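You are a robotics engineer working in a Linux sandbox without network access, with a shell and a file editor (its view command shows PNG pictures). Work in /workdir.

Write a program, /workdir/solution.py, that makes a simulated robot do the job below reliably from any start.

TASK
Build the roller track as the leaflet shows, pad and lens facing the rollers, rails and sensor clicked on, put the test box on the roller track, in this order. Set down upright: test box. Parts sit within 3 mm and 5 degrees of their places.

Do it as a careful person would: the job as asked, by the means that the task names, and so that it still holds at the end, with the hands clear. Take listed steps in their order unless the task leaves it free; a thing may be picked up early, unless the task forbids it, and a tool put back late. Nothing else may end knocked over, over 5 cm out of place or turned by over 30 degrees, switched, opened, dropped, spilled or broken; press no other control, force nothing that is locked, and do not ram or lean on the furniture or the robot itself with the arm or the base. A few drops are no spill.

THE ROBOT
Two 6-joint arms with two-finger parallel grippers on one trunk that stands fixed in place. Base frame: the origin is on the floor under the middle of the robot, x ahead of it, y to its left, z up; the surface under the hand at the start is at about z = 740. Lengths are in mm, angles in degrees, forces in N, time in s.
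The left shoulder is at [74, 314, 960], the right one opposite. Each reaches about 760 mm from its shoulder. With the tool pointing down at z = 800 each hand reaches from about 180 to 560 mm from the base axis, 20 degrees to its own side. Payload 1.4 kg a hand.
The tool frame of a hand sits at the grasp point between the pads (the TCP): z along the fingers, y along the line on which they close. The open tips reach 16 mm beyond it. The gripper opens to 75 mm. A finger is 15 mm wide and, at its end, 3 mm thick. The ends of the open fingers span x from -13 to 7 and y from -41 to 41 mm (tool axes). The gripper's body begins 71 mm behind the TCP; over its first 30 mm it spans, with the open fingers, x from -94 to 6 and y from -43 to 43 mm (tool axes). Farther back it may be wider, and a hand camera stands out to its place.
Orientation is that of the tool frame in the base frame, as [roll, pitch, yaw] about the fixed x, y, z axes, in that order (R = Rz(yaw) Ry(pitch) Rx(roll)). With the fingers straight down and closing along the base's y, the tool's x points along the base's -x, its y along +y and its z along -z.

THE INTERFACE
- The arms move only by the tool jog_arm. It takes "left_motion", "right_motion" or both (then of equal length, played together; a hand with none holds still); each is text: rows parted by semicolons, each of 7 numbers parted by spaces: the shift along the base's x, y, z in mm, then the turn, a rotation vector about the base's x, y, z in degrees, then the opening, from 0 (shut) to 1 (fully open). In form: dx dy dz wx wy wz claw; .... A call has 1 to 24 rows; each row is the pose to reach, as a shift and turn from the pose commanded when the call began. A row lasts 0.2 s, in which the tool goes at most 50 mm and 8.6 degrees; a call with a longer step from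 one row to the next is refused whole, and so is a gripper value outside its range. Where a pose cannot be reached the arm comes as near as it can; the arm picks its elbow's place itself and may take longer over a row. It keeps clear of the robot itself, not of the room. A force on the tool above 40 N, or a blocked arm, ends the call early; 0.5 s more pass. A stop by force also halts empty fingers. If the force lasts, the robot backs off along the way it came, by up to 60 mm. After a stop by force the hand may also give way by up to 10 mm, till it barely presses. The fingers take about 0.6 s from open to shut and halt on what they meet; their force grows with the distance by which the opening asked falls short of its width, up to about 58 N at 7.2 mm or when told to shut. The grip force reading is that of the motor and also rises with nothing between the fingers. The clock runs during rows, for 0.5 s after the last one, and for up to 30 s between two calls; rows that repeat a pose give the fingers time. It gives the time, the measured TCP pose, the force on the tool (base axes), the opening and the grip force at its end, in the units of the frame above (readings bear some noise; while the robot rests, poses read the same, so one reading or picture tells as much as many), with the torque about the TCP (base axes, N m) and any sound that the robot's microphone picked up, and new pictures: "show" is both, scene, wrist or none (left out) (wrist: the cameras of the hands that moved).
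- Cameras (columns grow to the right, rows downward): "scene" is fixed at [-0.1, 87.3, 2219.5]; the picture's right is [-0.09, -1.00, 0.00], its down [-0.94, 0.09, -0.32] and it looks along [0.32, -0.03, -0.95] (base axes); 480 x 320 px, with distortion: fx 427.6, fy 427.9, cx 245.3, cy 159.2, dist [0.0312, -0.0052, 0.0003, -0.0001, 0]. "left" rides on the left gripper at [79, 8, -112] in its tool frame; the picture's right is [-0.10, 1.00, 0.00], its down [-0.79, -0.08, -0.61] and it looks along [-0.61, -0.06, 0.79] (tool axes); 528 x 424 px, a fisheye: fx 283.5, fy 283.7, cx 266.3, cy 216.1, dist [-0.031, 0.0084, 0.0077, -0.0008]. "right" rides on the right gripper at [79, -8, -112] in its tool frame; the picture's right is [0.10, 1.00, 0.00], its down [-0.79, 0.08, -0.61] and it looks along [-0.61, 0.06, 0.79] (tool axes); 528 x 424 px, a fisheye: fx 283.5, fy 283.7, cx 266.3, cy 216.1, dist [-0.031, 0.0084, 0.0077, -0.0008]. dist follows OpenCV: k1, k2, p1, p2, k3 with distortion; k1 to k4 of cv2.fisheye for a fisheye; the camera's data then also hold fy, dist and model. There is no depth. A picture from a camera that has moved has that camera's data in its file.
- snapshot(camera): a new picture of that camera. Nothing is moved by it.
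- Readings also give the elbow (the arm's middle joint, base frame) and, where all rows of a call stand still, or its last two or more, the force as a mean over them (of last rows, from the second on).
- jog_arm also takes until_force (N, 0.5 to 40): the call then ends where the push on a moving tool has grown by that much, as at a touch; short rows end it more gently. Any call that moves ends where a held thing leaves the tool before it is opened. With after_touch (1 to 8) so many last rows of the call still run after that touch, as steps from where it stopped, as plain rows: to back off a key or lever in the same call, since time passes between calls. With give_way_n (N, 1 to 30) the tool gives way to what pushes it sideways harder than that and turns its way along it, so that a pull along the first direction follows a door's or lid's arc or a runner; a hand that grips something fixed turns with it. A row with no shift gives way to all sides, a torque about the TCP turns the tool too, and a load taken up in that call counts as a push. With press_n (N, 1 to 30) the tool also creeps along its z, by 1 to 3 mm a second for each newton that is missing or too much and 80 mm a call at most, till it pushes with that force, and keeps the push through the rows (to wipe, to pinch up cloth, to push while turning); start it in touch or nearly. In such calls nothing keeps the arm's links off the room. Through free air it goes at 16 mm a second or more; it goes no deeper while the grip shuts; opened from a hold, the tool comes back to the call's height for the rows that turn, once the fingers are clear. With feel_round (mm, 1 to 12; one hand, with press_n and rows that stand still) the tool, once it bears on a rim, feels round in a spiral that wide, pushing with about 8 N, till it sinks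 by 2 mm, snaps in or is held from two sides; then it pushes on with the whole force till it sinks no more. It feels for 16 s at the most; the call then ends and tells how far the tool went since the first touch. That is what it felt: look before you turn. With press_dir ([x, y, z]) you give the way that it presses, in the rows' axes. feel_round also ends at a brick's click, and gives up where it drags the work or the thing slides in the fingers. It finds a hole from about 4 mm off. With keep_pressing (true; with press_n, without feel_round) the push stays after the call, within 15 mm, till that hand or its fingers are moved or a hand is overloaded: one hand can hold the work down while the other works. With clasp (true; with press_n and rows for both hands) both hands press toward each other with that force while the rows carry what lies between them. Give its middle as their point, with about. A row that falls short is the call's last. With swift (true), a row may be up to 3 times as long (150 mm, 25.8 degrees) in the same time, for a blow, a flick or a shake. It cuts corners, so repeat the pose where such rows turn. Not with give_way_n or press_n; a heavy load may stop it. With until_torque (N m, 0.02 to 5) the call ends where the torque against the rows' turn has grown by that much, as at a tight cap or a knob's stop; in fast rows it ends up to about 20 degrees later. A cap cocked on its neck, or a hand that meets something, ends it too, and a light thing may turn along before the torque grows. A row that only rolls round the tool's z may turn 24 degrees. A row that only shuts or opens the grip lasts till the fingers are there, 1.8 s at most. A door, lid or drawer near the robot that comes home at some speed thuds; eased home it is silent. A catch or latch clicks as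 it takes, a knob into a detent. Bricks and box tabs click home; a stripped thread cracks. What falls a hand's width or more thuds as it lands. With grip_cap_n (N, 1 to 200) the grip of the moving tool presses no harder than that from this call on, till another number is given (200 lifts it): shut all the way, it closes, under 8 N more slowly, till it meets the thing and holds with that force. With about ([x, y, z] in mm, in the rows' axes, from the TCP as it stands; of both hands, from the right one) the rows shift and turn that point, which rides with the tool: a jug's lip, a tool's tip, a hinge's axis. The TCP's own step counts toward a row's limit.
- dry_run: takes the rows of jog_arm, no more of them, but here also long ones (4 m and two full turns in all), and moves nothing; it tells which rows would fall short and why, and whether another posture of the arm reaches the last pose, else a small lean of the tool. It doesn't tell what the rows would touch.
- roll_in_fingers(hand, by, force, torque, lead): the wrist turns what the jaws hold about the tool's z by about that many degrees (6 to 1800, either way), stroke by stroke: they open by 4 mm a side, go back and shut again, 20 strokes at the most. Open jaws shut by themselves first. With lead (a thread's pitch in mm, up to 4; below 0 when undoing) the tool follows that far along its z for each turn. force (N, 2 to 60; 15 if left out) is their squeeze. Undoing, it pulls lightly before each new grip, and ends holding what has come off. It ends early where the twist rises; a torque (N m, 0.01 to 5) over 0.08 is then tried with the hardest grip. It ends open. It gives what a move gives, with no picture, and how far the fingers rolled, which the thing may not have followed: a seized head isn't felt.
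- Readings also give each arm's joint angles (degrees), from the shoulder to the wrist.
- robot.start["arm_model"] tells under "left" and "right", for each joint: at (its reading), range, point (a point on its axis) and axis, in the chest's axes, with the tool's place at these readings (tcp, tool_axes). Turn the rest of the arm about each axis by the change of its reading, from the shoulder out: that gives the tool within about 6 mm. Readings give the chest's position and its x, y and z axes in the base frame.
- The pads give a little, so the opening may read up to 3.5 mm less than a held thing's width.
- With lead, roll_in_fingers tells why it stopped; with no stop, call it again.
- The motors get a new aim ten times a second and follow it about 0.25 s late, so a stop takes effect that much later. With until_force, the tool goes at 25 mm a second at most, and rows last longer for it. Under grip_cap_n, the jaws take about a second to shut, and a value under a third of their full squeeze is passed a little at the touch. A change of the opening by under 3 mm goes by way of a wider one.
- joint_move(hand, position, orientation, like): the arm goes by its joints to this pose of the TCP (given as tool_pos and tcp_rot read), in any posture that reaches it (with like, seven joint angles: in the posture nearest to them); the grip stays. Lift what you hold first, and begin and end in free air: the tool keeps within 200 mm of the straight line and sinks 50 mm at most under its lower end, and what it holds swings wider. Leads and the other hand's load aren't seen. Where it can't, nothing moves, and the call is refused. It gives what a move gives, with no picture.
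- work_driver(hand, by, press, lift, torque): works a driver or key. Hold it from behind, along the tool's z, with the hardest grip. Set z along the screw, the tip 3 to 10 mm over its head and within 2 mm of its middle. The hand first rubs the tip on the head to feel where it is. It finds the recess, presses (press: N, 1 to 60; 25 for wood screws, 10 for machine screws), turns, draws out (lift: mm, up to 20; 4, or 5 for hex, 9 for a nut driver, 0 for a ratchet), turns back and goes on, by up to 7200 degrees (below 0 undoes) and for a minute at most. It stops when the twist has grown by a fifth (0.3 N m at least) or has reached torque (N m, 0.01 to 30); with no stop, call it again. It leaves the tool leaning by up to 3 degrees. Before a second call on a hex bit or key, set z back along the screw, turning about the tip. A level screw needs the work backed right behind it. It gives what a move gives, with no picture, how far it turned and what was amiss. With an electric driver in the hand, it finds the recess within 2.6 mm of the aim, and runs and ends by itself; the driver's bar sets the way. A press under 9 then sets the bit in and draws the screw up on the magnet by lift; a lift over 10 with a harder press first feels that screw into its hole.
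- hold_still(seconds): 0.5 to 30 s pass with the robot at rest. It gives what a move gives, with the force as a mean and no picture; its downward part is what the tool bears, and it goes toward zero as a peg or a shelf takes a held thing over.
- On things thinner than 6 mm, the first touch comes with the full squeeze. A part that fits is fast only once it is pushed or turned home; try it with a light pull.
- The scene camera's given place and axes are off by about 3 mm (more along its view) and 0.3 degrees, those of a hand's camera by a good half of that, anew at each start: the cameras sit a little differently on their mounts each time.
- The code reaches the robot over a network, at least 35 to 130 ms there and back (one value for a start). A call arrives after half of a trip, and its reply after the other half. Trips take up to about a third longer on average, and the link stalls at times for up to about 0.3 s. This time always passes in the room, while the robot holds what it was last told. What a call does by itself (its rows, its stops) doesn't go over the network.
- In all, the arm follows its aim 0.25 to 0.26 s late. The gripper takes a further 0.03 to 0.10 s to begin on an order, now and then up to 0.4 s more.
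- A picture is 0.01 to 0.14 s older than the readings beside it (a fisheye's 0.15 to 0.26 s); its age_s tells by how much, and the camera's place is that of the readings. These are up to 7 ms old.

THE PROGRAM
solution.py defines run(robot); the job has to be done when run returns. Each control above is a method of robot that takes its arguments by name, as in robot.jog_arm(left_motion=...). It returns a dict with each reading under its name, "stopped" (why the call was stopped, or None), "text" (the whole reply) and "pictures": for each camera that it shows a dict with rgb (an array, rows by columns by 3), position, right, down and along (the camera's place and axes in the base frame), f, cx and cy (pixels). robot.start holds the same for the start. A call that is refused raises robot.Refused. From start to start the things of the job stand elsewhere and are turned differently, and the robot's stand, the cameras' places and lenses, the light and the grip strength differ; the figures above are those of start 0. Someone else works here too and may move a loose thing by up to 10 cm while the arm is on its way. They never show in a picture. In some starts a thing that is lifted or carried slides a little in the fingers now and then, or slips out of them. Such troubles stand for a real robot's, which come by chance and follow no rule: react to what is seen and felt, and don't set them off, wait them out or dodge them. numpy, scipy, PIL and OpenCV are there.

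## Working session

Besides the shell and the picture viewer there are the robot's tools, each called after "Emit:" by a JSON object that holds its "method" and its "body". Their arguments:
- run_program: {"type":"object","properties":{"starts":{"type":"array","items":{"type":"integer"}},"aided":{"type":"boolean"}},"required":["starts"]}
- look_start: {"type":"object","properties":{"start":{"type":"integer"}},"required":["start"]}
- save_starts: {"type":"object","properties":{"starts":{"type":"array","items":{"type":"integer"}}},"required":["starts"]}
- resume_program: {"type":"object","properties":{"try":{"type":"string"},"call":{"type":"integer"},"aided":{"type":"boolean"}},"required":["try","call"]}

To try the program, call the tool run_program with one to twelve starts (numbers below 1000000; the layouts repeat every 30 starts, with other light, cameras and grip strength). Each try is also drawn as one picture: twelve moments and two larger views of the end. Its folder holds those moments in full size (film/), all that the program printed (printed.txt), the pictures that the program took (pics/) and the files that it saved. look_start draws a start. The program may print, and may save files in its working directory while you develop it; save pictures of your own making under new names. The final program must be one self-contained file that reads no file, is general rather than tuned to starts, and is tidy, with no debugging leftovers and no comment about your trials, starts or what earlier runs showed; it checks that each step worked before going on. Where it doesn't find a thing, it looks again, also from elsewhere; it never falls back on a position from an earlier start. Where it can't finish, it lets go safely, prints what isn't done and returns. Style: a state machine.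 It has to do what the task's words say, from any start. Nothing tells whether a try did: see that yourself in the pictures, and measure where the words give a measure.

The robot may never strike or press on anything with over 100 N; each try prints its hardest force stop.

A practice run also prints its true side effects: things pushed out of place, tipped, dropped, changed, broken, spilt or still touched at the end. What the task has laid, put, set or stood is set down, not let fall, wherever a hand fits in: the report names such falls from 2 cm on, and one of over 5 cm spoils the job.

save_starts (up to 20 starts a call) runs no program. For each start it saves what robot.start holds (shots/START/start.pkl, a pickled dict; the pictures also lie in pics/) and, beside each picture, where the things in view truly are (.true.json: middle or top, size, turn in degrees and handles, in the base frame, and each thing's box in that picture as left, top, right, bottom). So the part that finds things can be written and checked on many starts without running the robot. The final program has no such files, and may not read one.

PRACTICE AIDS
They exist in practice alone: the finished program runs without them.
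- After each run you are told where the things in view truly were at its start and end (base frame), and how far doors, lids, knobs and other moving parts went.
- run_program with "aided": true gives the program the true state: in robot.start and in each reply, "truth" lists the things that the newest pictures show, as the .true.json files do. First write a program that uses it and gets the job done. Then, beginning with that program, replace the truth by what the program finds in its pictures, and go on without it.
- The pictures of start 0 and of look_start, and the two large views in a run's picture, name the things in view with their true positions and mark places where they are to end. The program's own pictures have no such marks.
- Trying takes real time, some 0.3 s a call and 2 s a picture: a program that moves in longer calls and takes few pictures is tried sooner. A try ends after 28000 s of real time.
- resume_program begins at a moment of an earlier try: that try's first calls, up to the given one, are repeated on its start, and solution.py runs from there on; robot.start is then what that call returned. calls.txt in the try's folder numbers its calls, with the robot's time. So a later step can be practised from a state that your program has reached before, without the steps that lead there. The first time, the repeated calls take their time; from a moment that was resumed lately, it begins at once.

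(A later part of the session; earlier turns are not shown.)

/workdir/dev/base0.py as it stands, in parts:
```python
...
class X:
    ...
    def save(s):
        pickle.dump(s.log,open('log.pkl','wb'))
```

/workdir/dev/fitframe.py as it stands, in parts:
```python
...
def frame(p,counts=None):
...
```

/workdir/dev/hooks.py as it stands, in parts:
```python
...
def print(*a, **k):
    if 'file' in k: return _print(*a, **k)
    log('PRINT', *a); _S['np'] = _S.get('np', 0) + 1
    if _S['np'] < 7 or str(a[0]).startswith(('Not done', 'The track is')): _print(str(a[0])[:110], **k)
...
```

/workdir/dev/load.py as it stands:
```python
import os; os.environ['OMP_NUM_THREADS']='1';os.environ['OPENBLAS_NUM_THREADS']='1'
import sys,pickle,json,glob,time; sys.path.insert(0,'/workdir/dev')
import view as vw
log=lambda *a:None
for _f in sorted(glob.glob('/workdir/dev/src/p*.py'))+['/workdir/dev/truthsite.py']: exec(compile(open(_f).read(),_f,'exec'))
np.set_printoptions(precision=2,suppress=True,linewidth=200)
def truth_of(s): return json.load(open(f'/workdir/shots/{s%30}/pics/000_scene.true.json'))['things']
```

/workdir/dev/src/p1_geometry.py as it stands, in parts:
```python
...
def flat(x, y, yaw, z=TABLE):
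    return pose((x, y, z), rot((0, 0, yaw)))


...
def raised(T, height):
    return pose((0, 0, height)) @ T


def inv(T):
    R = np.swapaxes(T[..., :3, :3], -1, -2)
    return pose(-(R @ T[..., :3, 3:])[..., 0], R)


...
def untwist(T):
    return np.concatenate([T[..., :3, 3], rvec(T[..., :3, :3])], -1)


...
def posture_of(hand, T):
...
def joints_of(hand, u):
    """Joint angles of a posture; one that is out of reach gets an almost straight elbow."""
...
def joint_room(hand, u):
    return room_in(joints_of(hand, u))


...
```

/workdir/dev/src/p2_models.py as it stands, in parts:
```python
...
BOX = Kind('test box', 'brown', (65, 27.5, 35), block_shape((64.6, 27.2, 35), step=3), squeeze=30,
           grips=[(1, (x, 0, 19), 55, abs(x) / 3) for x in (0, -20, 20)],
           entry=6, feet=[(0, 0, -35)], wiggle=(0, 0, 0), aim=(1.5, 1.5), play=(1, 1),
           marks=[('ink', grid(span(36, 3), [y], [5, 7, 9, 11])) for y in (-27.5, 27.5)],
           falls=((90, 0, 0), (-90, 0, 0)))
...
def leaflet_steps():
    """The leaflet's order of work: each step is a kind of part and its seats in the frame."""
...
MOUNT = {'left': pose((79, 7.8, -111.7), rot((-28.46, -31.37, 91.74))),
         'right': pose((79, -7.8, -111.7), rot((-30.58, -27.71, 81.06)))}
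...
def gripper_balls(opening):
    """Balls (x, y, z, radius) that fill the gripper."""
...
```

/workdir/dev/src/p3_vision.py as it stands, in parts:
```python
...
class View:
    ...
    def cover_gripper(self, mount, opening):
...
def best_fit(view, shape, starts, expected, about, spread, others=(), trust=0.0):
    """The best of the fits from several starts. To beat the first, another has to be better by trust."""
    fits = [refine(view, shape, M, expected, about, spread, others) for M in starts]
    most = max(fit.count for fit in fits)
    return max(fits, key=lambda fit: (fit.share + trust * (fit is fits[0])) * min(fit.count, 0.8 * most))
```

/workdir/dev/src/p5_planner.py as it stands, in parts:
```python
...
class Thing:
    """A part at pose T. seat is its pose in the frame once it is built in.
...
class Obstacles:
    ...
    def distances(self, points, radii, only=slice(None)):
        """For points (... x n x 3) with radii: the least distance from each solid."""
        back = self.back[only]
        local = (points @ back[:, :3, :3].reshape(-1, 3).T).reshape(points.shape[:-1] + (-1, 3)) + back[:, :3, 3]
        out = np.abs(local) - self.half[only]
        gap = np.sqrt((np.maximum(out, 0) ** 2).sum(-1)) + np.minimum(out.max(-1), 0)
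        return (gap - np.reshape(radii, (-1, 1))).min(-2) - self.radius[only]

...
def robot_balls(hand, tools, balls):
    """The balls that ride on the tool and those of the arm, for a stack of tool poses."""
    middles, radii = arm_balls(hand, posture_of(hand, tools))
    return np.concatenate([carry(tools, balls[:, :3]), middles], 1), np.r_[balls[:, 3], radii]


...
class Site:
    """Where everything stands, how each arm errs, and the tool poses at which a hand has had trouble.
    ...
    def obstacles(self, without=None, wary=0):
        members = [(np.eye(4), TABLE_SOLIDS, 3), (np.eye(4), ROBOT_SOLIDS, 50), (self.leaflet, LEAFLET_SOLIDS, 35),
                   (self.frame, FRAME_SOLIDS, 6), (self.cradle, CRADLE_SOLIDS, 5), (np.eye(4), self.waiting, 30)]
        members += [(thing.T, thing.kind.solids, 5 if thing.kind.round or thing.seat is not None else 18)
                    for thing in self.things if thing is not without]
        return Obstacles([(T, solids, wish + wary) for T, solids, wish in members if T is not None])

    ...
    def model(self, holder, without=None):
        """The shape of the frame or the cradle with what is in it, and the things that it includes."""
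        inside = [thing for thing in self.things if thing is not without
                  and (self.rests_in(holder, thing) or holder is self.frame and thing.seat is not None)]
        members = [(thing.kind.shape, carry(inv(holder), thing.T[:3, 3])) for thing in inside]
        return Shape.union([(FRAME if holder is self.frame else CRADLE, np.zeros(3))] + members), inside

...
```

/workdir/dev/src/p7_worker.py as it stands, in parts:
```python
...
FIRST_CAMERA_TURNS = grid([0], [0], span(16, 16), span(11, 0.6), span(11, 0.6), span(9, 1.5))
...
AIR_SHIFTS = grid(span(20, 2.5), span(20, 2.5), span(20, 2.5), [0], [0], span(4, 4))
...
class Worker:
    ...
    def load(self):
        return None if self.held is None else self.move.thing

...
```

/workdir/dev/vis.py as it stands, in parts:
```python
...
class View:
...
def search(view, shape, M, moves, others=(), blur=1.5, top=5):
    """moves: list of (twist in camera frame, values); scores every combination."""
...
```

Emit:
{"method": "run_program", "body": {"starts": [300,301,302,303,304,305,306,307,308,309,310,329]}}

```text
start 300: the program ran to its end; ended at 675 s after 509 calls; force stops 0; side effects: none; picture: runs/043_start300/film.png
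truly, at the start (base frame, mm): track roller middle [408.0, 396.0, 766.0], turned 180.0 degrees; track roller middle [450.0, 396.0, 766.0], turned 180.0 degrees; track roller middle [534.0, 396.0, 766.0], turned 180.0 degrees; track roller middle [576.0, 396.0, 766.0], turned 180.0 degrees; track roller middle [618.0, 396.0, 766.0], turned 180.0 degrees; brake roller middle [492.0, 396.0, 766.0], turned 180.0 degrees; track roller middle [660.0, 396.0, 766.0], turned 180.0 degrees; end stop middle [537.0, -377.0, 771.0], turned -88.0 degrees; guide rail middle [301.0, -61.0, 753.0], turned -100.0 degrees; guide rail middle [378.0, -21.0, 753.0], turned -85.0 degrees; photo sensor middle [531.0, -167.0, 765.0], turned -114.0 degrees; test box middle [373.0, -326.0, 775.0], turned -161.0 degrees; roller track top [505.0, 59.0, 796.0], turned -90.0 degrees; roller cradle middle [533.0, 396.0, 754.0], turned -90.0 degrees
truly, at the end (base frame, mm): track roller middle [504.0, -67.0, 784.0], turned -90.0 degrees; track roller middle [504.0, 17.0, 784.0], turned -90.0 degrees; track roller middle [505.0, 59.0, 784.0], turned 90.0 degrees; track roller middle [504.0, 101.0, 784.0], turned 90.0 degrees; track roller middle [504.0, 143.0, 784.0], turned 90.0 degrees; brake roller middle [503.0, -25.0, 784.0], turned 90.0 degrees; track roller middle [504.0, 185.0, 784.0], turned -90.0 degrees; end stop middle [505.0, -100.0, 799.0], turned -90.0 degrees; guide rail middle [438.0, 59.0, 811.0], turned -90.0 degrees; guide rail middle [572.0, 59.0, 811.0], turned -90.0 degrees; photo sensor middle [605.0, -4.0, 823.0], turned -88.0 degrees; test box middle [505.0, 58.0, 831.0], turned -90.0 degrees
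bring: the right arm stopped: stopped in row 12 (right hand): the held thing left the tool; the commanded pose is now the measured one
align: the test box does not come over its seat
align: the test box does not come over its seat
align: the test box does not come over its seat
The track is built and the test box is on it.

start 301: the program ran to its end; ended at 495 s after 380 calls; force stops 0; side effects: none; picture: runs/043_start301/film.png
truly, at the start (base frame, mm): track roller middle [355.0, 254.0, 766.0], turned -153.0 degrees; track roller middle [392.0, 273.0, 766.0], turned -153.0 degrees; track roller middle [467.0, 311.0, 766.0], turned -153.0 degrees; track roller middle [504.0, 331.0, 766.0], turned -153.0 degrees; track roller middle [541.0, 350.0, 766.0], turned -153.0 degrees; brake roller middle [429.0, 292.0, 766.0], turned -153.0 degrees; track roller middle [579.0, 369.0, 766.0], turned -153.0 degrees; end stop middle [597.0, -441.0, 771.0], turned -117.0 degrees; guide rail middle [292.0, -11.0, 753.0], turned 103.0 degrees; guide rail middle [213.0, -123.0, 753.0], turned -90.0 degrees; photo sensor middle [317.0, -238.0, 765.0], turned -38.0 degrees; test box middle [345.0, -405.0, 775.0], turned 113.0 degrees; roller track top [455.0, -41.0, 796.0], turned -90.0 degrees; roller cradle middle [466.0, 311.0, 754.0], turned -63.0 degrees
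truly, at the end (base frame, mm): track roller middle [453.0, -167.0, 784.0], turned -90.0 degrees; track roller middle [454.0, -83.0, 784.0], turned -90.0 degrees; track roller middle [454.0, -41.0, 784.0], turned -90.0 degrees; track roller middle [453.0, 1.0, 784.0], turned -90.0 degrees; track roller middle [455.0, 43.0, 784.0], turned -90.0 degrees; brake roller middle [453.0, -125.0, 784.0], turned -90.0 degrees; track roller middle [453.0, 85.0, 784.0], turned -90.0 degrees; end stop middle [455.0, -200.0, 799.0], turned -90.0 degrees; guide rail middle [522.0, -41.0, 811.0], turned 90.0 degrees; guide rail middle [388.0, -41.0, 811.0], turned -90.0 degrees; photo sensor middle [555.0, -104.0, 823.0], turned -91.0 degrees; test box middle [455.0, -42.0, 831.0], turned -90.0 degrees; roller track top [455.0, -41.0, 796.0], turned -90.0 degrees
The track is built and the test box is on it.

start 302: the program ran to its end; ended at 677 s after 528 calls; force stops 0; side effects: none; picture: runs/043_start302/film.png
truly, at the start (base frame, mm): track roller middle [375.0, 442.0, 766.0], turned 173.0 degrees; track roller middle [417.0, 437.0, 766.0], turned 173.0 degrees; track roller middle [500.0, 427.0, 766.0], turned 173.0 degrees; track roller middle [542.0, 422.0, 766.0], turned 173.0 degrees; track roller middle [584.0, 417.0, 766.0], turned 173.0 degrees; brake roller middle [458.0, 432.0, 766.0], turned 173.0 degrees; track roller middle [625.0, 412.0, 766.0], turned 173.0 degrees; end stop middle [754.0, -204.0, 771.0], turned -119.0 degrees; guide rail middle [347.0, 89.0, 753.0], turned -95.0 degrees; guide rail middle [437.0, 109.0, 753.0], turned -89.0 degrees; photo sensor middle [548.0, -211.0, 765.0], turned 97.0 degrees; test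 box middle [416.0, -203.0, 775.0], turned -104.0 degrees; roller track top [555.0, 109.0, 796.0], turned -90.0 degrees; roller cradle middle [499.0, 427.0, 754.0], turned -97.0 degrees
truly, at the end (base frame, mm): track roller middle [553.0, -17.0, 784.0], turned -90.0 degrees; track roller middle [555.0, 67.0, 784.0], turned 90.0 degrees; track roller middle [554.0, 109.0, 784.0], turned -90.0 degrees; track roller middle [555.0, 151.0, 784.0], turned 90.0 degrees; track roller middle [555.0, 193.0, 784.0], turned 90.0 degrees; brake roller middle [553.0, 25.0, 784.0], turned 90.0 degrees; track roller middle [554.0, 235.0, 784.0], turned 90.0 degrees; end stop middle [555.0, -50.0, 799.0], turned -90.0 degrees; guide rail middle [622.0, 109.0, 811.0], turned 90.0 degrees; guide rail middle [488.0, 109.0, 811.0], turned -90.0 degrees; photo sensor middle [655.0, 46.0, 823.0], turned -89.0 degrees; test box middle [555.0, 110.0, 831.0], turned -90.0 degrees
The end stop is not in its place.
The track is built and the test box is on it.

start 303: the program ran to its end; ended at 491 s after 361 calls; force stops 0; side effects: none; picture: runs/043_start303/film.png
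truly, at the start (base frame, mm): track roller middle [276.0, 257.0, 766.0], turned -173.0 degrees; track roller middle [318.0, 261.0, 766.0], turned -173.0 degrees; track roller middle [401.0, 271.0, 766.0], turned -173.0 degrees; track roller middle [443.0, 276.0, 766.0], turned -173.0 degrees; track roller middle [484.0, 281.0, 766.0], turned -173.0 degrees; brake roller middle [359.0, 266.0, 766.0], turned -173.0 degrees; track roller middle [526.0, 285.0, 766.0], turned -173.0 degrees; end stop middle [559.0, -302.0, 771.0], turned -64.0 degrees; guide rail middle [248.0, -70.0, 753.0], turned 73.0 degrees; guide rail middle [316.0, 148.0, 753.0], turned 178.0 degrees; photo sensor middle [278.0, -421.0, 765.0], turned 57.0 degrees; test box middle [265.0, -296.0, 775.0], turned 163.0 degrees; roller track top [405.0, -41.0, 796.0], turned -90.0 degrees; roller cradle middle [400.0, 271.0, 754.0], turned -83.0 degrees
truly, at the end (base frame, mm): track roller middle [404.0, 85.0, 784.0], turned -90.0 degrees; track roller middle [404.0, -41.0, 784.0], turned -90.0 degrees; track roller middle [405.0, 1.0, 784.0], turned -90.0 degrees; track roller middle [403.0, -167.0, 784.0], turned -90.0 degrees; track roller middle [403.0, -83.0, 784.0], turned -90.0 degrees; brake roller middle [403.0, -125.0, 784.0], turned -90.0 degrees; track roller middle [406.0, 43.0, 784.0], turned -90.0 degrees; end stop middle [404.0, -200.0, 799.0], turned -90.0 degrees; guide rail middle [472.0, -41.0, 811.0], turned 90.0 degrees; guide rail middle [338.0, -41.0, 811.0], turned 90.0 degrees; photo sensor middle [505.0, -104.0, 823.0], turned -90.0 degrees; test box middle [404.0, -42.0, 831.0], turned -90.0 degrees; roller track top [405.0, -41.0, 796.0], turned -90.0 degrees
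The track is built and the test box is on it.

start 304: the program ran to its end; ended at 616 s after 455 calls; force stops 0; side effects: none; picture: runs/043_start304/film.png
truly, at the start (base frame, mm): track roller middle [247.0, 192.0, 766.0], turned -174.0 degrees; track roller middle [288.0, 197.0, 766.0], turned -174.0 degrees; track roller middle [372.0, 206.0, 766.0], turned -174.0 degrees; track roller middle [413.0, 211.0, 766.0], turned -174.0 degrees; track roller middle [455.0, 215.0, 766.0], turned -174.0 degrees; brake roller middle [330.0, 201.0, 766.0], turned -174.0 degrees; track roller middle [497.0, 220.0, 766.0], turned -174.0 degrees; end stop middle [531.0, -401.0, 771.0], turned 28.0 degrees; guide rail middle [210.0, -167.0, 753.0], turned -92.0 degrees; guide rail middle [255.0, -74.0, 753.0], turned 92.0 degrees; photo sensor middle [401.0, -129.0, 765.0], turned 174.0 degrees; test box middle [381.0, -446.0, 775.0], turned 14.0 degrees; roller track top [405.0, -91.0, 796.0], turned -90.0 degrees; roller cradle middle [371.0, 206.0, 754.0], turned -84.0 degrees
truly, at the end (base frame, mm): track roller middle [405.0, 35.0, 784.0], turned -90.0 degrees; track roller middle [404.0, -7.0, 784.0], turned -90.0 degrees; track roller middle [403.0, -217.0, 784.0], turned -90.0 degrees; track roller middle [404.0, -49.0, 784.0], turned -90.0 degrees; track roller middle [404.0, -133.0, 784.0], turned -90.0 degrees; brake roller middle [403.0, -175.0, 784.0], turned 90.0 degrees; track roller middle [404.0, -91.0, 784.0], turned -90.0 degrees; end stop middle [405.0, -250.0, 799.0], turned -90.0 degrees; guide rail middle [338.0, -91.0, 811.0], turned -90.0 degrees; guide rail middle [472.0, -91.0, 811.0], turned 90.0 degrees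; photo sensor middle [505.0, -154.0, 823.0], turned -91.0 degrees; test box middle [405.0, -92.0, 831.0], turned 90.0 degrees; roller track top [405.0, -91.0, 796.0], turned -90.0 degrees
The end stop is not in its place.
The track is built and the test box is on it.

start 305: the program ran to its end; ended at 573 s after 465 calls; force stops 0; side effects: none; picture: runs/043_start305/film.png
truly, at the start (base frame, mm): track roller middle [283.0, 211.0, 766.0], turned -171.0 degrees; track roller middle [325.0, 217.0, 766.0], turned -171.0 degrees; track roller middle [408.0, 230.0, 766.0], turned -171.0 degrees; track roller middle [449.0, 236.0, 766.0], turned -171.0 degrees; track roller middle [491.0, 242.0, 766.0], turned -171.0 degrees; brake roller middle [366.0, 223.0, 766.0], turned -171.0 degrees; track roller middle [532.0, 249.0, 766.0], turned -171.0 degrees; end stop middle [383.0, -435.0, 771.0], turned 79.0 degrees; guide rail middle [256.0, -146.0, 753.0], turned 96.0 degrees; guide rail middle [329.0, -137.0, 753.0], turned -92.0 degrees; photo sensor middle [632.0, -380.0, 765.0], turned -57.0 degrees; test box middle [454.0, -335.0, 775.0], turned 36.0 degrees; roller track top [455.0, -91.0, 796.0], turned -90.0 degrees; roller cradle middle [407.0, 230.0, 754.0], turned -81.0 degrees
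truly, at the end (base frame, mm): track roller middle [454.0, 35.0, 784.0], turned -90.0 degrees; track roller middle [454.0, -49.0, 784.0], turned -90.0 degrees; track roller middle [454.0, -217.0, 784.0], turned -90.0 degrees; track roller middle [455.0, -91.0, 784.0], turned -90.0 degrees; track roller middle [454.0, -133.0, 784.0], turned -90.0 degrees; brake roller middle [453.0, -175.0, 784.0], turned 90.0 degrees; track roller middle [455.0, -7.0, 784.0], turned -90.0 degrees; end stop middle [456.0, -250.0, 799.0], turned -90.0 degrees; guide rail middle [388.0, -91.0, 811.0], turned 90.0 degrees; guide rail middle [522.0, -91.0, 811.0], turned -90.0 degrees; photo sensor middle [555.0, -154.0, 823.0], turned -90.0 degrees; test box middle [455.0, -91.0, 831.0], turned 90.0 degrees; roller track top [455.0, -91.0, 796.0], turned -90.0 degrees
The track is built and the test box is on it.

start 306: the program ran to its end; ended at 516 s after 376 calls; force stops 0; side effects: none; picture: runs/043_start306/film.png
truly, at the start (base frame, mm): track roller middle [335.0, 168.0, 766.0], turned -162.0 degrees; track roller middle [375.0, 181.0, 766.0], turned -162.0 degrees; track roller middle [455.0, 206.0, 766.0], turned -162.0 degrees; track roller middle [495.0, 219.0, 766.0], turned -162.0 degrees; track roller middle [535.0, 232.0, 766.0], turned -162.0 degrees; brake roller middle [415.0, 193.0, 766.0], turned -162.0 degrees; track roller middle [575.0, 245.0, 766.0], turned -162.0 degrees; end stop middle [467.0, -105.0, 771.0], turned 3.0 degrees; guide rail middle [265.0, -432.0, 753.0], turned 88.0 degrees; guide rail middle [293.0, -97.0, 753.0], turned -98.0 degrees; photo sensor middle [594.0, -494.0, 765.0], turned -120.0 degrees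; test box middle [493.0, -343.0, 775.0], turned 100.0 degrees; roller track top [455.0, -91.0, 796.0], turned -90.0 degrees; roller cradle middle [455.0, 206.0, 754.0], turned -72.0 degrees; leaflet middle [703.0, -196.0, 873.0], turned -85.0 degrees
truly, at the end (base frame, mm): track roller middle [456.0, -217.0, 784.0], turned 90.0 degrees; track roller middle [454.0, -133.0, 784.0], turned -90.0 degrees; track roller middle [454.0, -91.0, 784.0], turned -90.0 degrees; track roller middle [454.0, -49.0, 784.0], turned -90.0 degrees; track roller middle [453.0, -7.0, 784.0], turned -90.0 degrees; brake roller middle [453.0, -175.0, 784.0], turned 90.0 degrees; track roller middle [453.0, 35.0, 784.0], turned -90.0 degrees; end stop middle [454.0, -250.0, 799.0], turned -90.0 degrees; guide rail middle [388.0, -91.0, 811.0], turned -90.0 degrees; guide rail middle [522.0, -91.0, 811.0], turned -90.0 degrees; photo sensor middle [555.0, -154.0, 823.0], turned -89.0 degrees; test box middle [455.0, -91.0, 831.0], turned -90.0 degrees; roller track top [455.0, -91.0, 796.0], turned -90.0 degrees
The track is built and the test box is on it.

start 307: the program ran to its end; ended at 646 s after 443 calls; force stops 0; side effects: none; picture: runs/043_start307/film.png
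truly, at the start (base frame, mm): track roller middle [418.0, 478.0, 766.0], turned 172.0 degrees; track roller middle [460.0, 472.0, 766.0], turned 172.0 degrees; track roller middle [543.0, 460.0, 766.0], turned 172.0 degrees; track roller middle [584.0, 454.0, 766.0], turned 172.0 degrees; track roller middle [626.0, 448.0, 766.0], turned 172.0 degrees; brake roller middle [501.0, 466.0, 766.0], turned 172.0 degrees; track roller middle [667.0, 442.0, 766.0], turned 172.0 degrees; end stop middle [545.0, -183.0, 771.0], turned 44.0 degrees; guide rail middle [323.0, 106.0, 753.0], turned 87.0 degrees; guide rail middle [377.0, 58.0, 753.0], turned -90.0 degrees; photo sensor middle [510.0, 96.0, 765.0], turned -138.0 degrees; test box middle [408.0, -222.0, 775.0], turned 51.0 degrees; roller track top [505.0, 109.0, 796.0], turned -90.0 degrees; roller cradle middle [542.0, 460.0, 754.0], turned -98.0 degrees
truly, at the end (base frame, mm): track roller middle [504.0, -17.0, 784.0], turned 90.0 degrees; track roller middle [504.0, 66.0, 784.0], turned 90.0 degrees; track roller middle [504.0, 109.0, 784.0], turned 90.0 degrees; track roller middle [504.0, 151.0, 784.0], turned 90.0 degrees; track roller middle [504.0, 193.0, 784.0], turned 90.0 degrees; brake roller middle [503.0, 25.0, 784.0], turned 90.0 degrees; track roller middle [504.0, 235.0, 784.0], turned -90.0 degrees; end stop middle [505.0, -50.0, 799.0], turned -90.0 degrees; guide rail middle [572.0, 109.0, 811.0], turned -90.0 degrees; guide rail middle [438.0, 109.0, 811.0], turned -90.0 degrees; photo sensor middle [605.0, 46.0, 823.0], turned -90.0 degrees; test box middle [505.0, 109.0, 831.0], turned 90.0 degrees
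The track is built and the test box is on it.

start 308: the program ran to its end; ended at 503 s after 362 calls; force stops 0; side effects: none; picture: runs/043_start308/film.png
truly, at the start (base frame, mm): track roller middle [293.0, 257.0, 766.0], turned 172.0 degrees; track roller middle [334.0, 251.0, 766.0], turned 172.0 degrees; track roller middle [418.0, 240.0, 766.0], turned 172.0 degrees; track roller middle [459.0, 235.0, 766.0], turned 172.0 degrees; track roller middle [501.0, 229.0, 766.0], turned 172.0 degrees; brake roller middle [376.0, 246.0, 766.0], turned 172.0 degrees; track roller middle [543.0, 224.0, 766.0], turned 172.0 degrees; end stop middle [301.0, -364.0, 771.0], turned -12.0 degrees; guide rail middle [242.0, -46.0, 753.0], turned 87.0 degrees; guide rail middle [293.0, -18.0, 753.0], turned -87.0 degrees; photo sensor middle [565.0, -260.0, 765.0], turned -38.0 degrees; test box middle [413.0, -504.0, 775.0], turned -46.0 degrees; roller track top [455.0, -41.0, 796.0], turned -90.0 degrees; roller cradle middle [417.0, 241.0, 754.0], turned -98.0 degrees
truly, at the end (base frame, mm): track roller middle [455.0, 84.0, 784.0], turned -90.0 degrees; track roller middle [453.0, -167.0, 784.0], turned -90.0 degrees; track roller middle [454.0, -83.0, 784.0], turned -90.0 degrees; track roller middle [454.0, -41.0, 784.0], turned -90.0 degrees; track roller middle [454.0, 1.0, 784.0], turned -90.0 degrees; brake roller middle [453.0, -125.0, 784.0], turned -90.0 degrees; track roller middle [454.0, 43.0, 784.0], turned 90.0 degrees; end stop middle [455.0, -200.0, 799.0], turned -90.0 degrees; guide rail middle [388.0, -41.0, 811.0], turned 90.0 degrees; guide rail middle [522.0, -41.0, 811.0], turned -90.0 degrees; photo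 sensor middle [555.0, -104.0, 823.0], turned -89.0 degrees; test box middle [454.0, -41.0, 831.0], turned 91.0 degrees; roller track top [455.0, -41.0, 796.0], turned -90.0 degrees
The track is built and the test box is on it.

start 309: the program ran to its end; ended at 518 s after 378 calls; force stops 0; side effects: none; picture: runs/043_start309/film.png
truly, at the start (base frame, mm): track roller middle [209.0, 349.0, 766.0], turned 171.0 degrees; track roller middle [250.0, 342.0, 766.0], turned 171.0 degrees; track roller middle [333.0, 330.0, 766.0], turned 171.0 degrees; track roller middle [375.0, 324.0, 766.0], turned 171.0 degrees; track roller middle [416.0, 317.0, 766.0], turned 171.0 degrees; brake roller middle [292.0, 336.0, 766.0], turned 171.0 degrees; track roller middle [458.0, 311.0, 766.0], turned 171.0 degrees; end stop middle [262.0, -279.0, 771.0], turned 174.0 degrees; guide rail middle [274.0, -24.0, 753.0], turned -84.0 degrees; guide rail middle [196.0, -10.0, 753.0], turned -89.0 degrees; photo sensor middle [467.0, -275.0, 765.0], turned 154.0 degrees; test box middle [441.0, -428.0, 775.0], turned -4.0 degrees; roller track top [405.0, 9.0, 796.0], turned -90.0 degrees; roller cradle middle [332.0, 330.0, 754.0], turned -99.0 degrees; leaflet middle [670.0, -28.0, 873.0], turned -102.0 degrees
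truly, at the end (base frame, mm): track roller middle [403.0, 135.0, 784.0], turned -90.0 degrees; track roller middle [405.0, 93.0, 784.0], turned 90.0 degrees; track roller middle [405.0, 51.0, 784.0], turned 90.0 degrees; track roller middle [404.0, -117.0, 784.0], turned -90.0 degrees; track roller middle [404.0, -33.0, 784.0], turned 90.0 degrees; brake roller middle [403.0, -75.0, 784.0], turned -90.0 degrees; track roller middle [404.0, 9.0, 784.0], turned 90.0 degrees; end stop middle [406.0, -150.0, 799.0], turned -90.0 degrees; guide rail middle [472.0, 9.0, 811.0], turned -90.0 degrees; guide rail middle [338.0, 9.0, 811.0], turned -90.0 degrees; photo sensor middle [505.0, -54.0, 823.0], turned -90.0 degrees; test box middle [405.0, 8.0, 831.0], turned 90.0 degrees; roller track top [405.0, 9.0, 796.0], turned -90.0 degrees; roller cradle middle [333.0, 330.0, 754.0], turned -99.0 degrees
The track is built and the test box is on it.

start 310: the program ran to its end; ended at 662 s after 459 calls; force stops 0; side effects: none; picture: runs/043_start310/film.png
truly, at the start (base frame, mm): track roller middle [395.0, 388.0, 766.0], turned -158.0 degrees; track roller middle [434.0, 403.0, 766.0], turned -158.0 degrees; track roller middle [512.0, 435.0, 766.0], turned -158.0 degrees; track roller middle [551.0, 450.0, 766.0], turned -158.0 degrees; track roller middle [590.0, 466.0, 766.0], turned -158.0 degrees; brake roller middle [473.0, 419.0, 766.0], turned -158.0 degrees; track roller middle [629.0, 481.0, 766.0], turned -158.0 degrees; end stop middle [463.0, -184.0, 771.0], turned 16.0 degrees; guide rail middle [305.0, -14.0, 753.0], turned -92.0 degrees; guide rail middle [369.0, 80.0, 753.0], turned -92.0 degrees; photo sensor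 middle [650.0, 37.0, 765.0], turned 175.0 degrees; test box middle [473.0, -366.0, 775.0], turned 163.0 degrees; roller track top [505.0, 109.0, 796.0], turned -90.0 degrees; roller cradle middle [511.0, 434.0, 754.0], turned -68.0 degrees
truly, at the end (base frame, mm): track roller middle [504.0, -17.0, 784.0], turned -90.0 degrees; track roller middle [505.0, 66.0, 784.0], turned -90.0 degrees; track roller middle [504.0, 109.0, 784.0], turned -90.0 degrees; track roller middle [506.0, 151.0, 784.0], turned 90.0 degrees; track roller middle [505.0, 193.0, 784.0], turned -90.0 degrees; brake roller middle [503.0, 25.0, 784.0], turned -90.0 degrees; track roller middle [505.0, 235.0, 784.0], turned 90.0 degrees; end stop middle [506.0, -50.0, 799.0], turned -90.0 degrees; guide rail middle [438.0, 109.0, 811.0], turned -90.0 degrees; guide rail middle [572.0, 109.0, 811.0], turned -90.0 degrees; photo sensor middle [605.0, 46.0, 823.0], turned -90.0 degrees; test box middle [504.0, 108.0, 831.0], turned 90.0 degrees
The track is built and the test box is on it.

start 329: the program ran to its end; ended at 622 s after 415 calls; force stops 0; side effects: none; picture: runs/043_start329/film.png
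truly, at the start (base frame, mm): track roller middle [289.0, 465.0, 766.0], turned 167.0 degrees; track roller middle [330.0, 456.0, 766.0], turned 167.0 degrees; track roller middle [412.0, 438.0, 766.0], turned 167.0 degrees; track roller middle [453.0, 429.0, 766.0], turned 167.0 degrees; track roller middle [494.0, 420.0, 766.0], turned 167.0 degrees; brake roller middle [371.0, 447.0, 766.0], turned 167.0 degrees; track roller middle [535.0, 410.0, 766.0], turned 167.0 degrees; end stop middle [452.0, -152.0, 771.0], turned -4.0 degrees; guide rail middle [179.0, 125.0, 753.0], turned -91.0 degrees; guide rail middle [248.0, 113.0, 753.0], turned -75.0 degrees; photo sensor middle [209.0, -151.0, 765.0], turned 66.0 degrees; test box middle [314.0, -155.0, 775.0], turned 23.0 degrees; roller track top [405.0, 109.0, 796.0], turned -90.0 degrees; roller cradle middle [411.0, 438.0, 754.0], turned -103.0 degrees
truly, at the end (base frame, mm): track roller middle [407.0, -17.0, 784.0], turned 90.0 degrees; track roller middle [404.0, 67.0, 784.0], turned 90.0 degrees; track roller middle [404.0, 109.0, 784.0], turned 90.0 degrees; track roller middle [404.0, 151.0, 784.0], turned 90.0 degrees; track roller middle [405.0, 193.0, 784.0], turned 90.0 degrees; brake roller middle [404.0, 25.0, 784.0], turned 90.0 degrees; track roller middle [404.0, 235.0, 784.0], turned 90.0 degrees; end stop middle [405.0, -51.0, 799.0], turned -90.0 degrees; guide rail middle [338.0, 109.0, 811.0], turned -90.0 degrees; guide rail middle [472.0, 109.0, 811.0], turned -90.0 degrees; photo sensor middle [505.0, 46.0, 823.0], turned -91.0 degrees; test box middle [406.0, 109.0, 831.0], turned -90.0 degrees; roller cradle middle [412.0, 438.0, 754.0], turned -103.0 degrees
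The test box is not in its place.
The track is built and the test box is on it.
```

```bash
cd /workdir/runs/043_start300 && python3 - <<'E'
from PIL import Image, ImageDraw
import glob
fs=sorted(glob.glob('pics/*.png'))[-44:]; print(len(glob.glob('pics/*.png')),[f[5:-4] for f in fs])
fs=fs[0:12:2]+fs[12:30:6]+fs[30:44:2][:6]
W=Image.new('RGB',(5*300,3*241))
for i,f in enumerate(fs):
    im=Image.open(f).convert('RGB').resize((300,241)); ImageDraw.Draw(im).text((5,5),f[5:-4],fill=(255,0,0)); W.paste(im,((i%5)*300,(i//5)*241))
W.save('/tmp/m.png')
E
```

```text
131 ['386_right', '390_right', '396_right', '399_right', '403_right', '413_right', '417_right', '420_right', '423_right', '428_right', '431_right', '439_right', '442_right', '446_right', '449_right', '452_right', '456_right', '459_right', '463_right', '467_right', '471_right', '475_right', '478_right', '481_right', '484_right', '489_right', '492_right', '495_right', '498_right', '501_right', '504_right', '507_right', '511_right', '519_right', '524_left', '528_left', '535_left', '538_left', '541_left', '544_left', '547_left', '550_left', '556_left', '558_scene']
```

View /tmp/m.png

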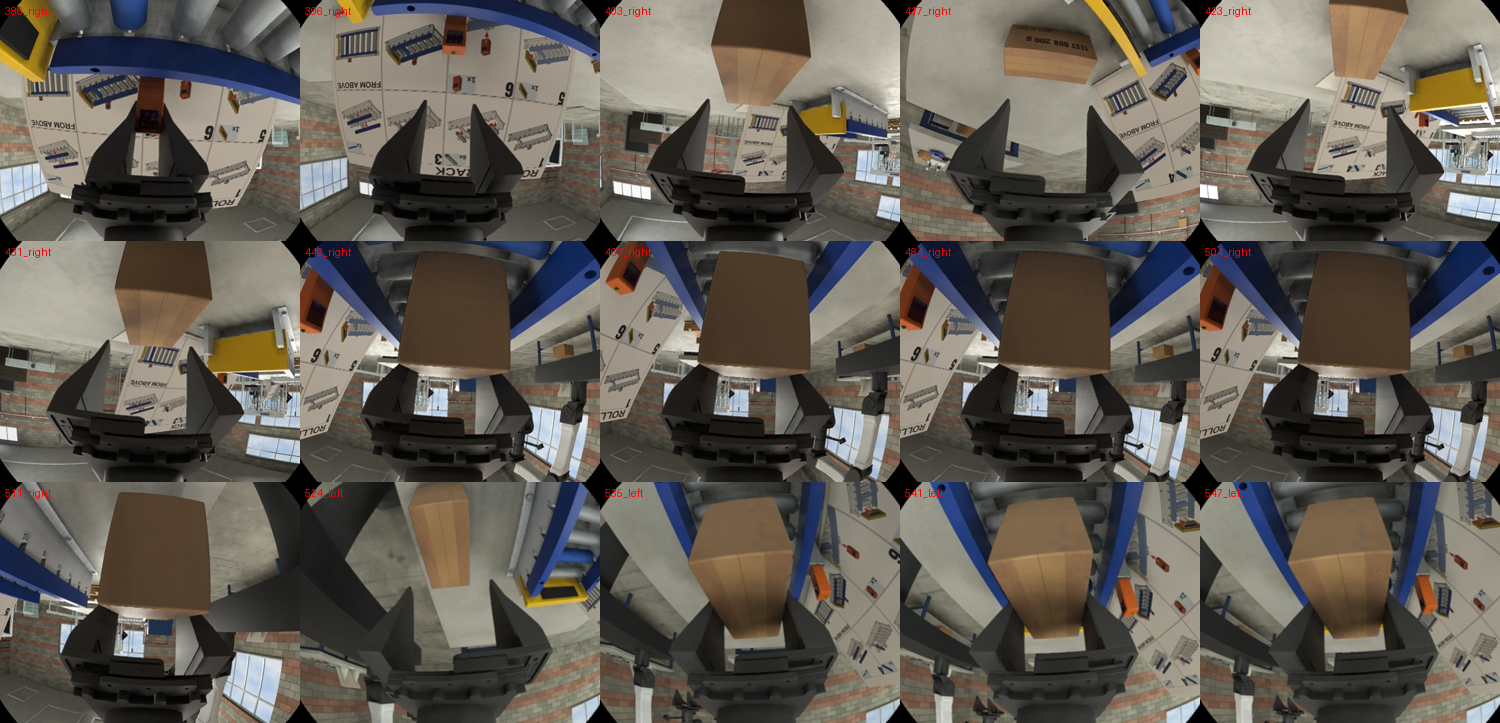

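```bash
cd /workdir/dev && cat > /tmp/y7.py <<'E'
from load import *
np.set_printoptions(precision=1,suppress=True)
s=Site(); s.frame=flat(505,59,-90)
s.things=[Thing(k,s.frame@seat,seat) for k,seats in leaflet_steps()[:5] for seat in seats]
shape,_=s.model(s.frame); seat=s.frame@leaflet_steps()[5][1][0]; O=s.obstacles()
for n,h in ((439,41),(442,11),(446,11),(449,11),(452,11),(459,11),(484,11),(504,11)):
    d=json.load(open(f'/workdir/runs/043_start300/pics/{n}_right.json')); d['rgb']=cv2.imread(f'/workdir/runs/043_start300/pics/{n}_right.png')[:,:,::-1]
    v=View(d,np.array([160,160,160.])); v.cover_gripper(MOUNT['right'],54); read=v.T
    e=inv(v.T)@s.frame; ob=[(BOX.shape,inv(v.T)@raised(seat,h))]
    f=best_fit(v,shape,[e]+search(v,shape,e,np.eye(4),FIRST_CAMERA_TURNS,ob,8),e,inv(MOUNT['right']),(30,30,30,10,10,10),ob)
    v.T=s.frame@inv(f.M); e=inv(v.T)@raised(seat,h); others=[(shape,f.M)]
    g=best_fit(v,BOX.shape,[e]+search(v,BOX.shape,e,e,AIR_SHIFTS,others,4),e,e,(15,15,15,8,8,8),others)
    tool=v.T@inv(MOUNT['right']); u=posture_of('right',(read@inv(MOUNT['right']))[None]); gaps=O.distances(*robot_balls('right',tool[None],gripper_balls(54)))[0]
    print(n,'fr %.2f'%f.share,'cam',v.T[:3,3],'box %.2f'%g.share,untwist(inv(e)@g.M),'q',joints_of('right',u)[0],'room %.1f'%joint_room('right',u)[0],'gap %.0f'%gaps.min(),inv(O.back[gaps.argmin()])[:3,3])
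E
PYTHONPATH=.:$PYTHONPATH python3 /tmp/y7.py; grep -n "LIMIT\|RANGE" src/p1_geometry.py | head -4
```

```text
439 fr 0.56 cam [505.5 -82.6 906.7] box 0.80 [  5.3  -5.  -10.3  -1.3  -1.2  -0.9] q [ 32.1  51.9  56.7  42.9  54.4 -45.4] room 28.0 gap 49 [438.  59. 811.]
442 fr 0.54 cam [505.7 -82.2 877.1] box 0.76 [  4.5  -6.  -10.1  -1.3  -0.6  -0.2] q [ 32.   52.8  62.   36.5  54.  -45.5] room 33.2 gap 24 [ 505. -102.  799.]
446 fr 0.55 cam [505.6 -82.9 878.3] box 0.73 [ 5.4 -3.4 -8.9 -1.2 -1.1 -3. ] q [ 32.1  52.9  61.5  37.1  54.3 -45.5] room 32.7 gap 25 [ 505. -102.  799.]
449 fr 0.54 cam [505.5 -82.8 878.2] box 0.73 [ 5.3 -5.7 -9.4 -1.3 -0.8 -0.7] q [ 32.1  52.9  61.5  37.1  54.3 -45.5] room 32.8 gap 25 [ 505. -102.  799.]
452 fr 0.52 cam [505.4 -82.4 878.9] box 0.70 [ 5.4 -5.9 -8.8 -1.  -0.7 -0.4] q [ 32.2  52.9  61.3  37.3  54.4 -45.5] room 32.6 gap 26 [ 505. -102.  799.]
459 fr 0.53 cam [505.1 -81.8 878.8] box 0.68 [ 4.4 -4.9 -8.7 -1.3 -0.7 -2.2] q [ 32.3  52.9  61.3  37.3  54.4 -45.5] room 32.6 gap 26 [ 505. -102.  799.]
484 fr 0.54 cam [505.9 -82.1 879.8] box 0.74 [ 4.8 -3.5 -7.1 -1.1 -1.1 -2.8] q [ 32.1  52.8  61.3  37.3  54.2 -45.6] room 32.6 gap 27 [ 505. -102.  799.]
504 fr 0.54 cam [505.9 -81.9 880. ] box 0.70 [ 4.9 -2.6 -7.2 -1.3 -1.  -3.6] q [ 32.3  53.1  60.7  37.8  54.4 -45.5] room 32.0 gap 27 [ 505. -102.  799.]
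```

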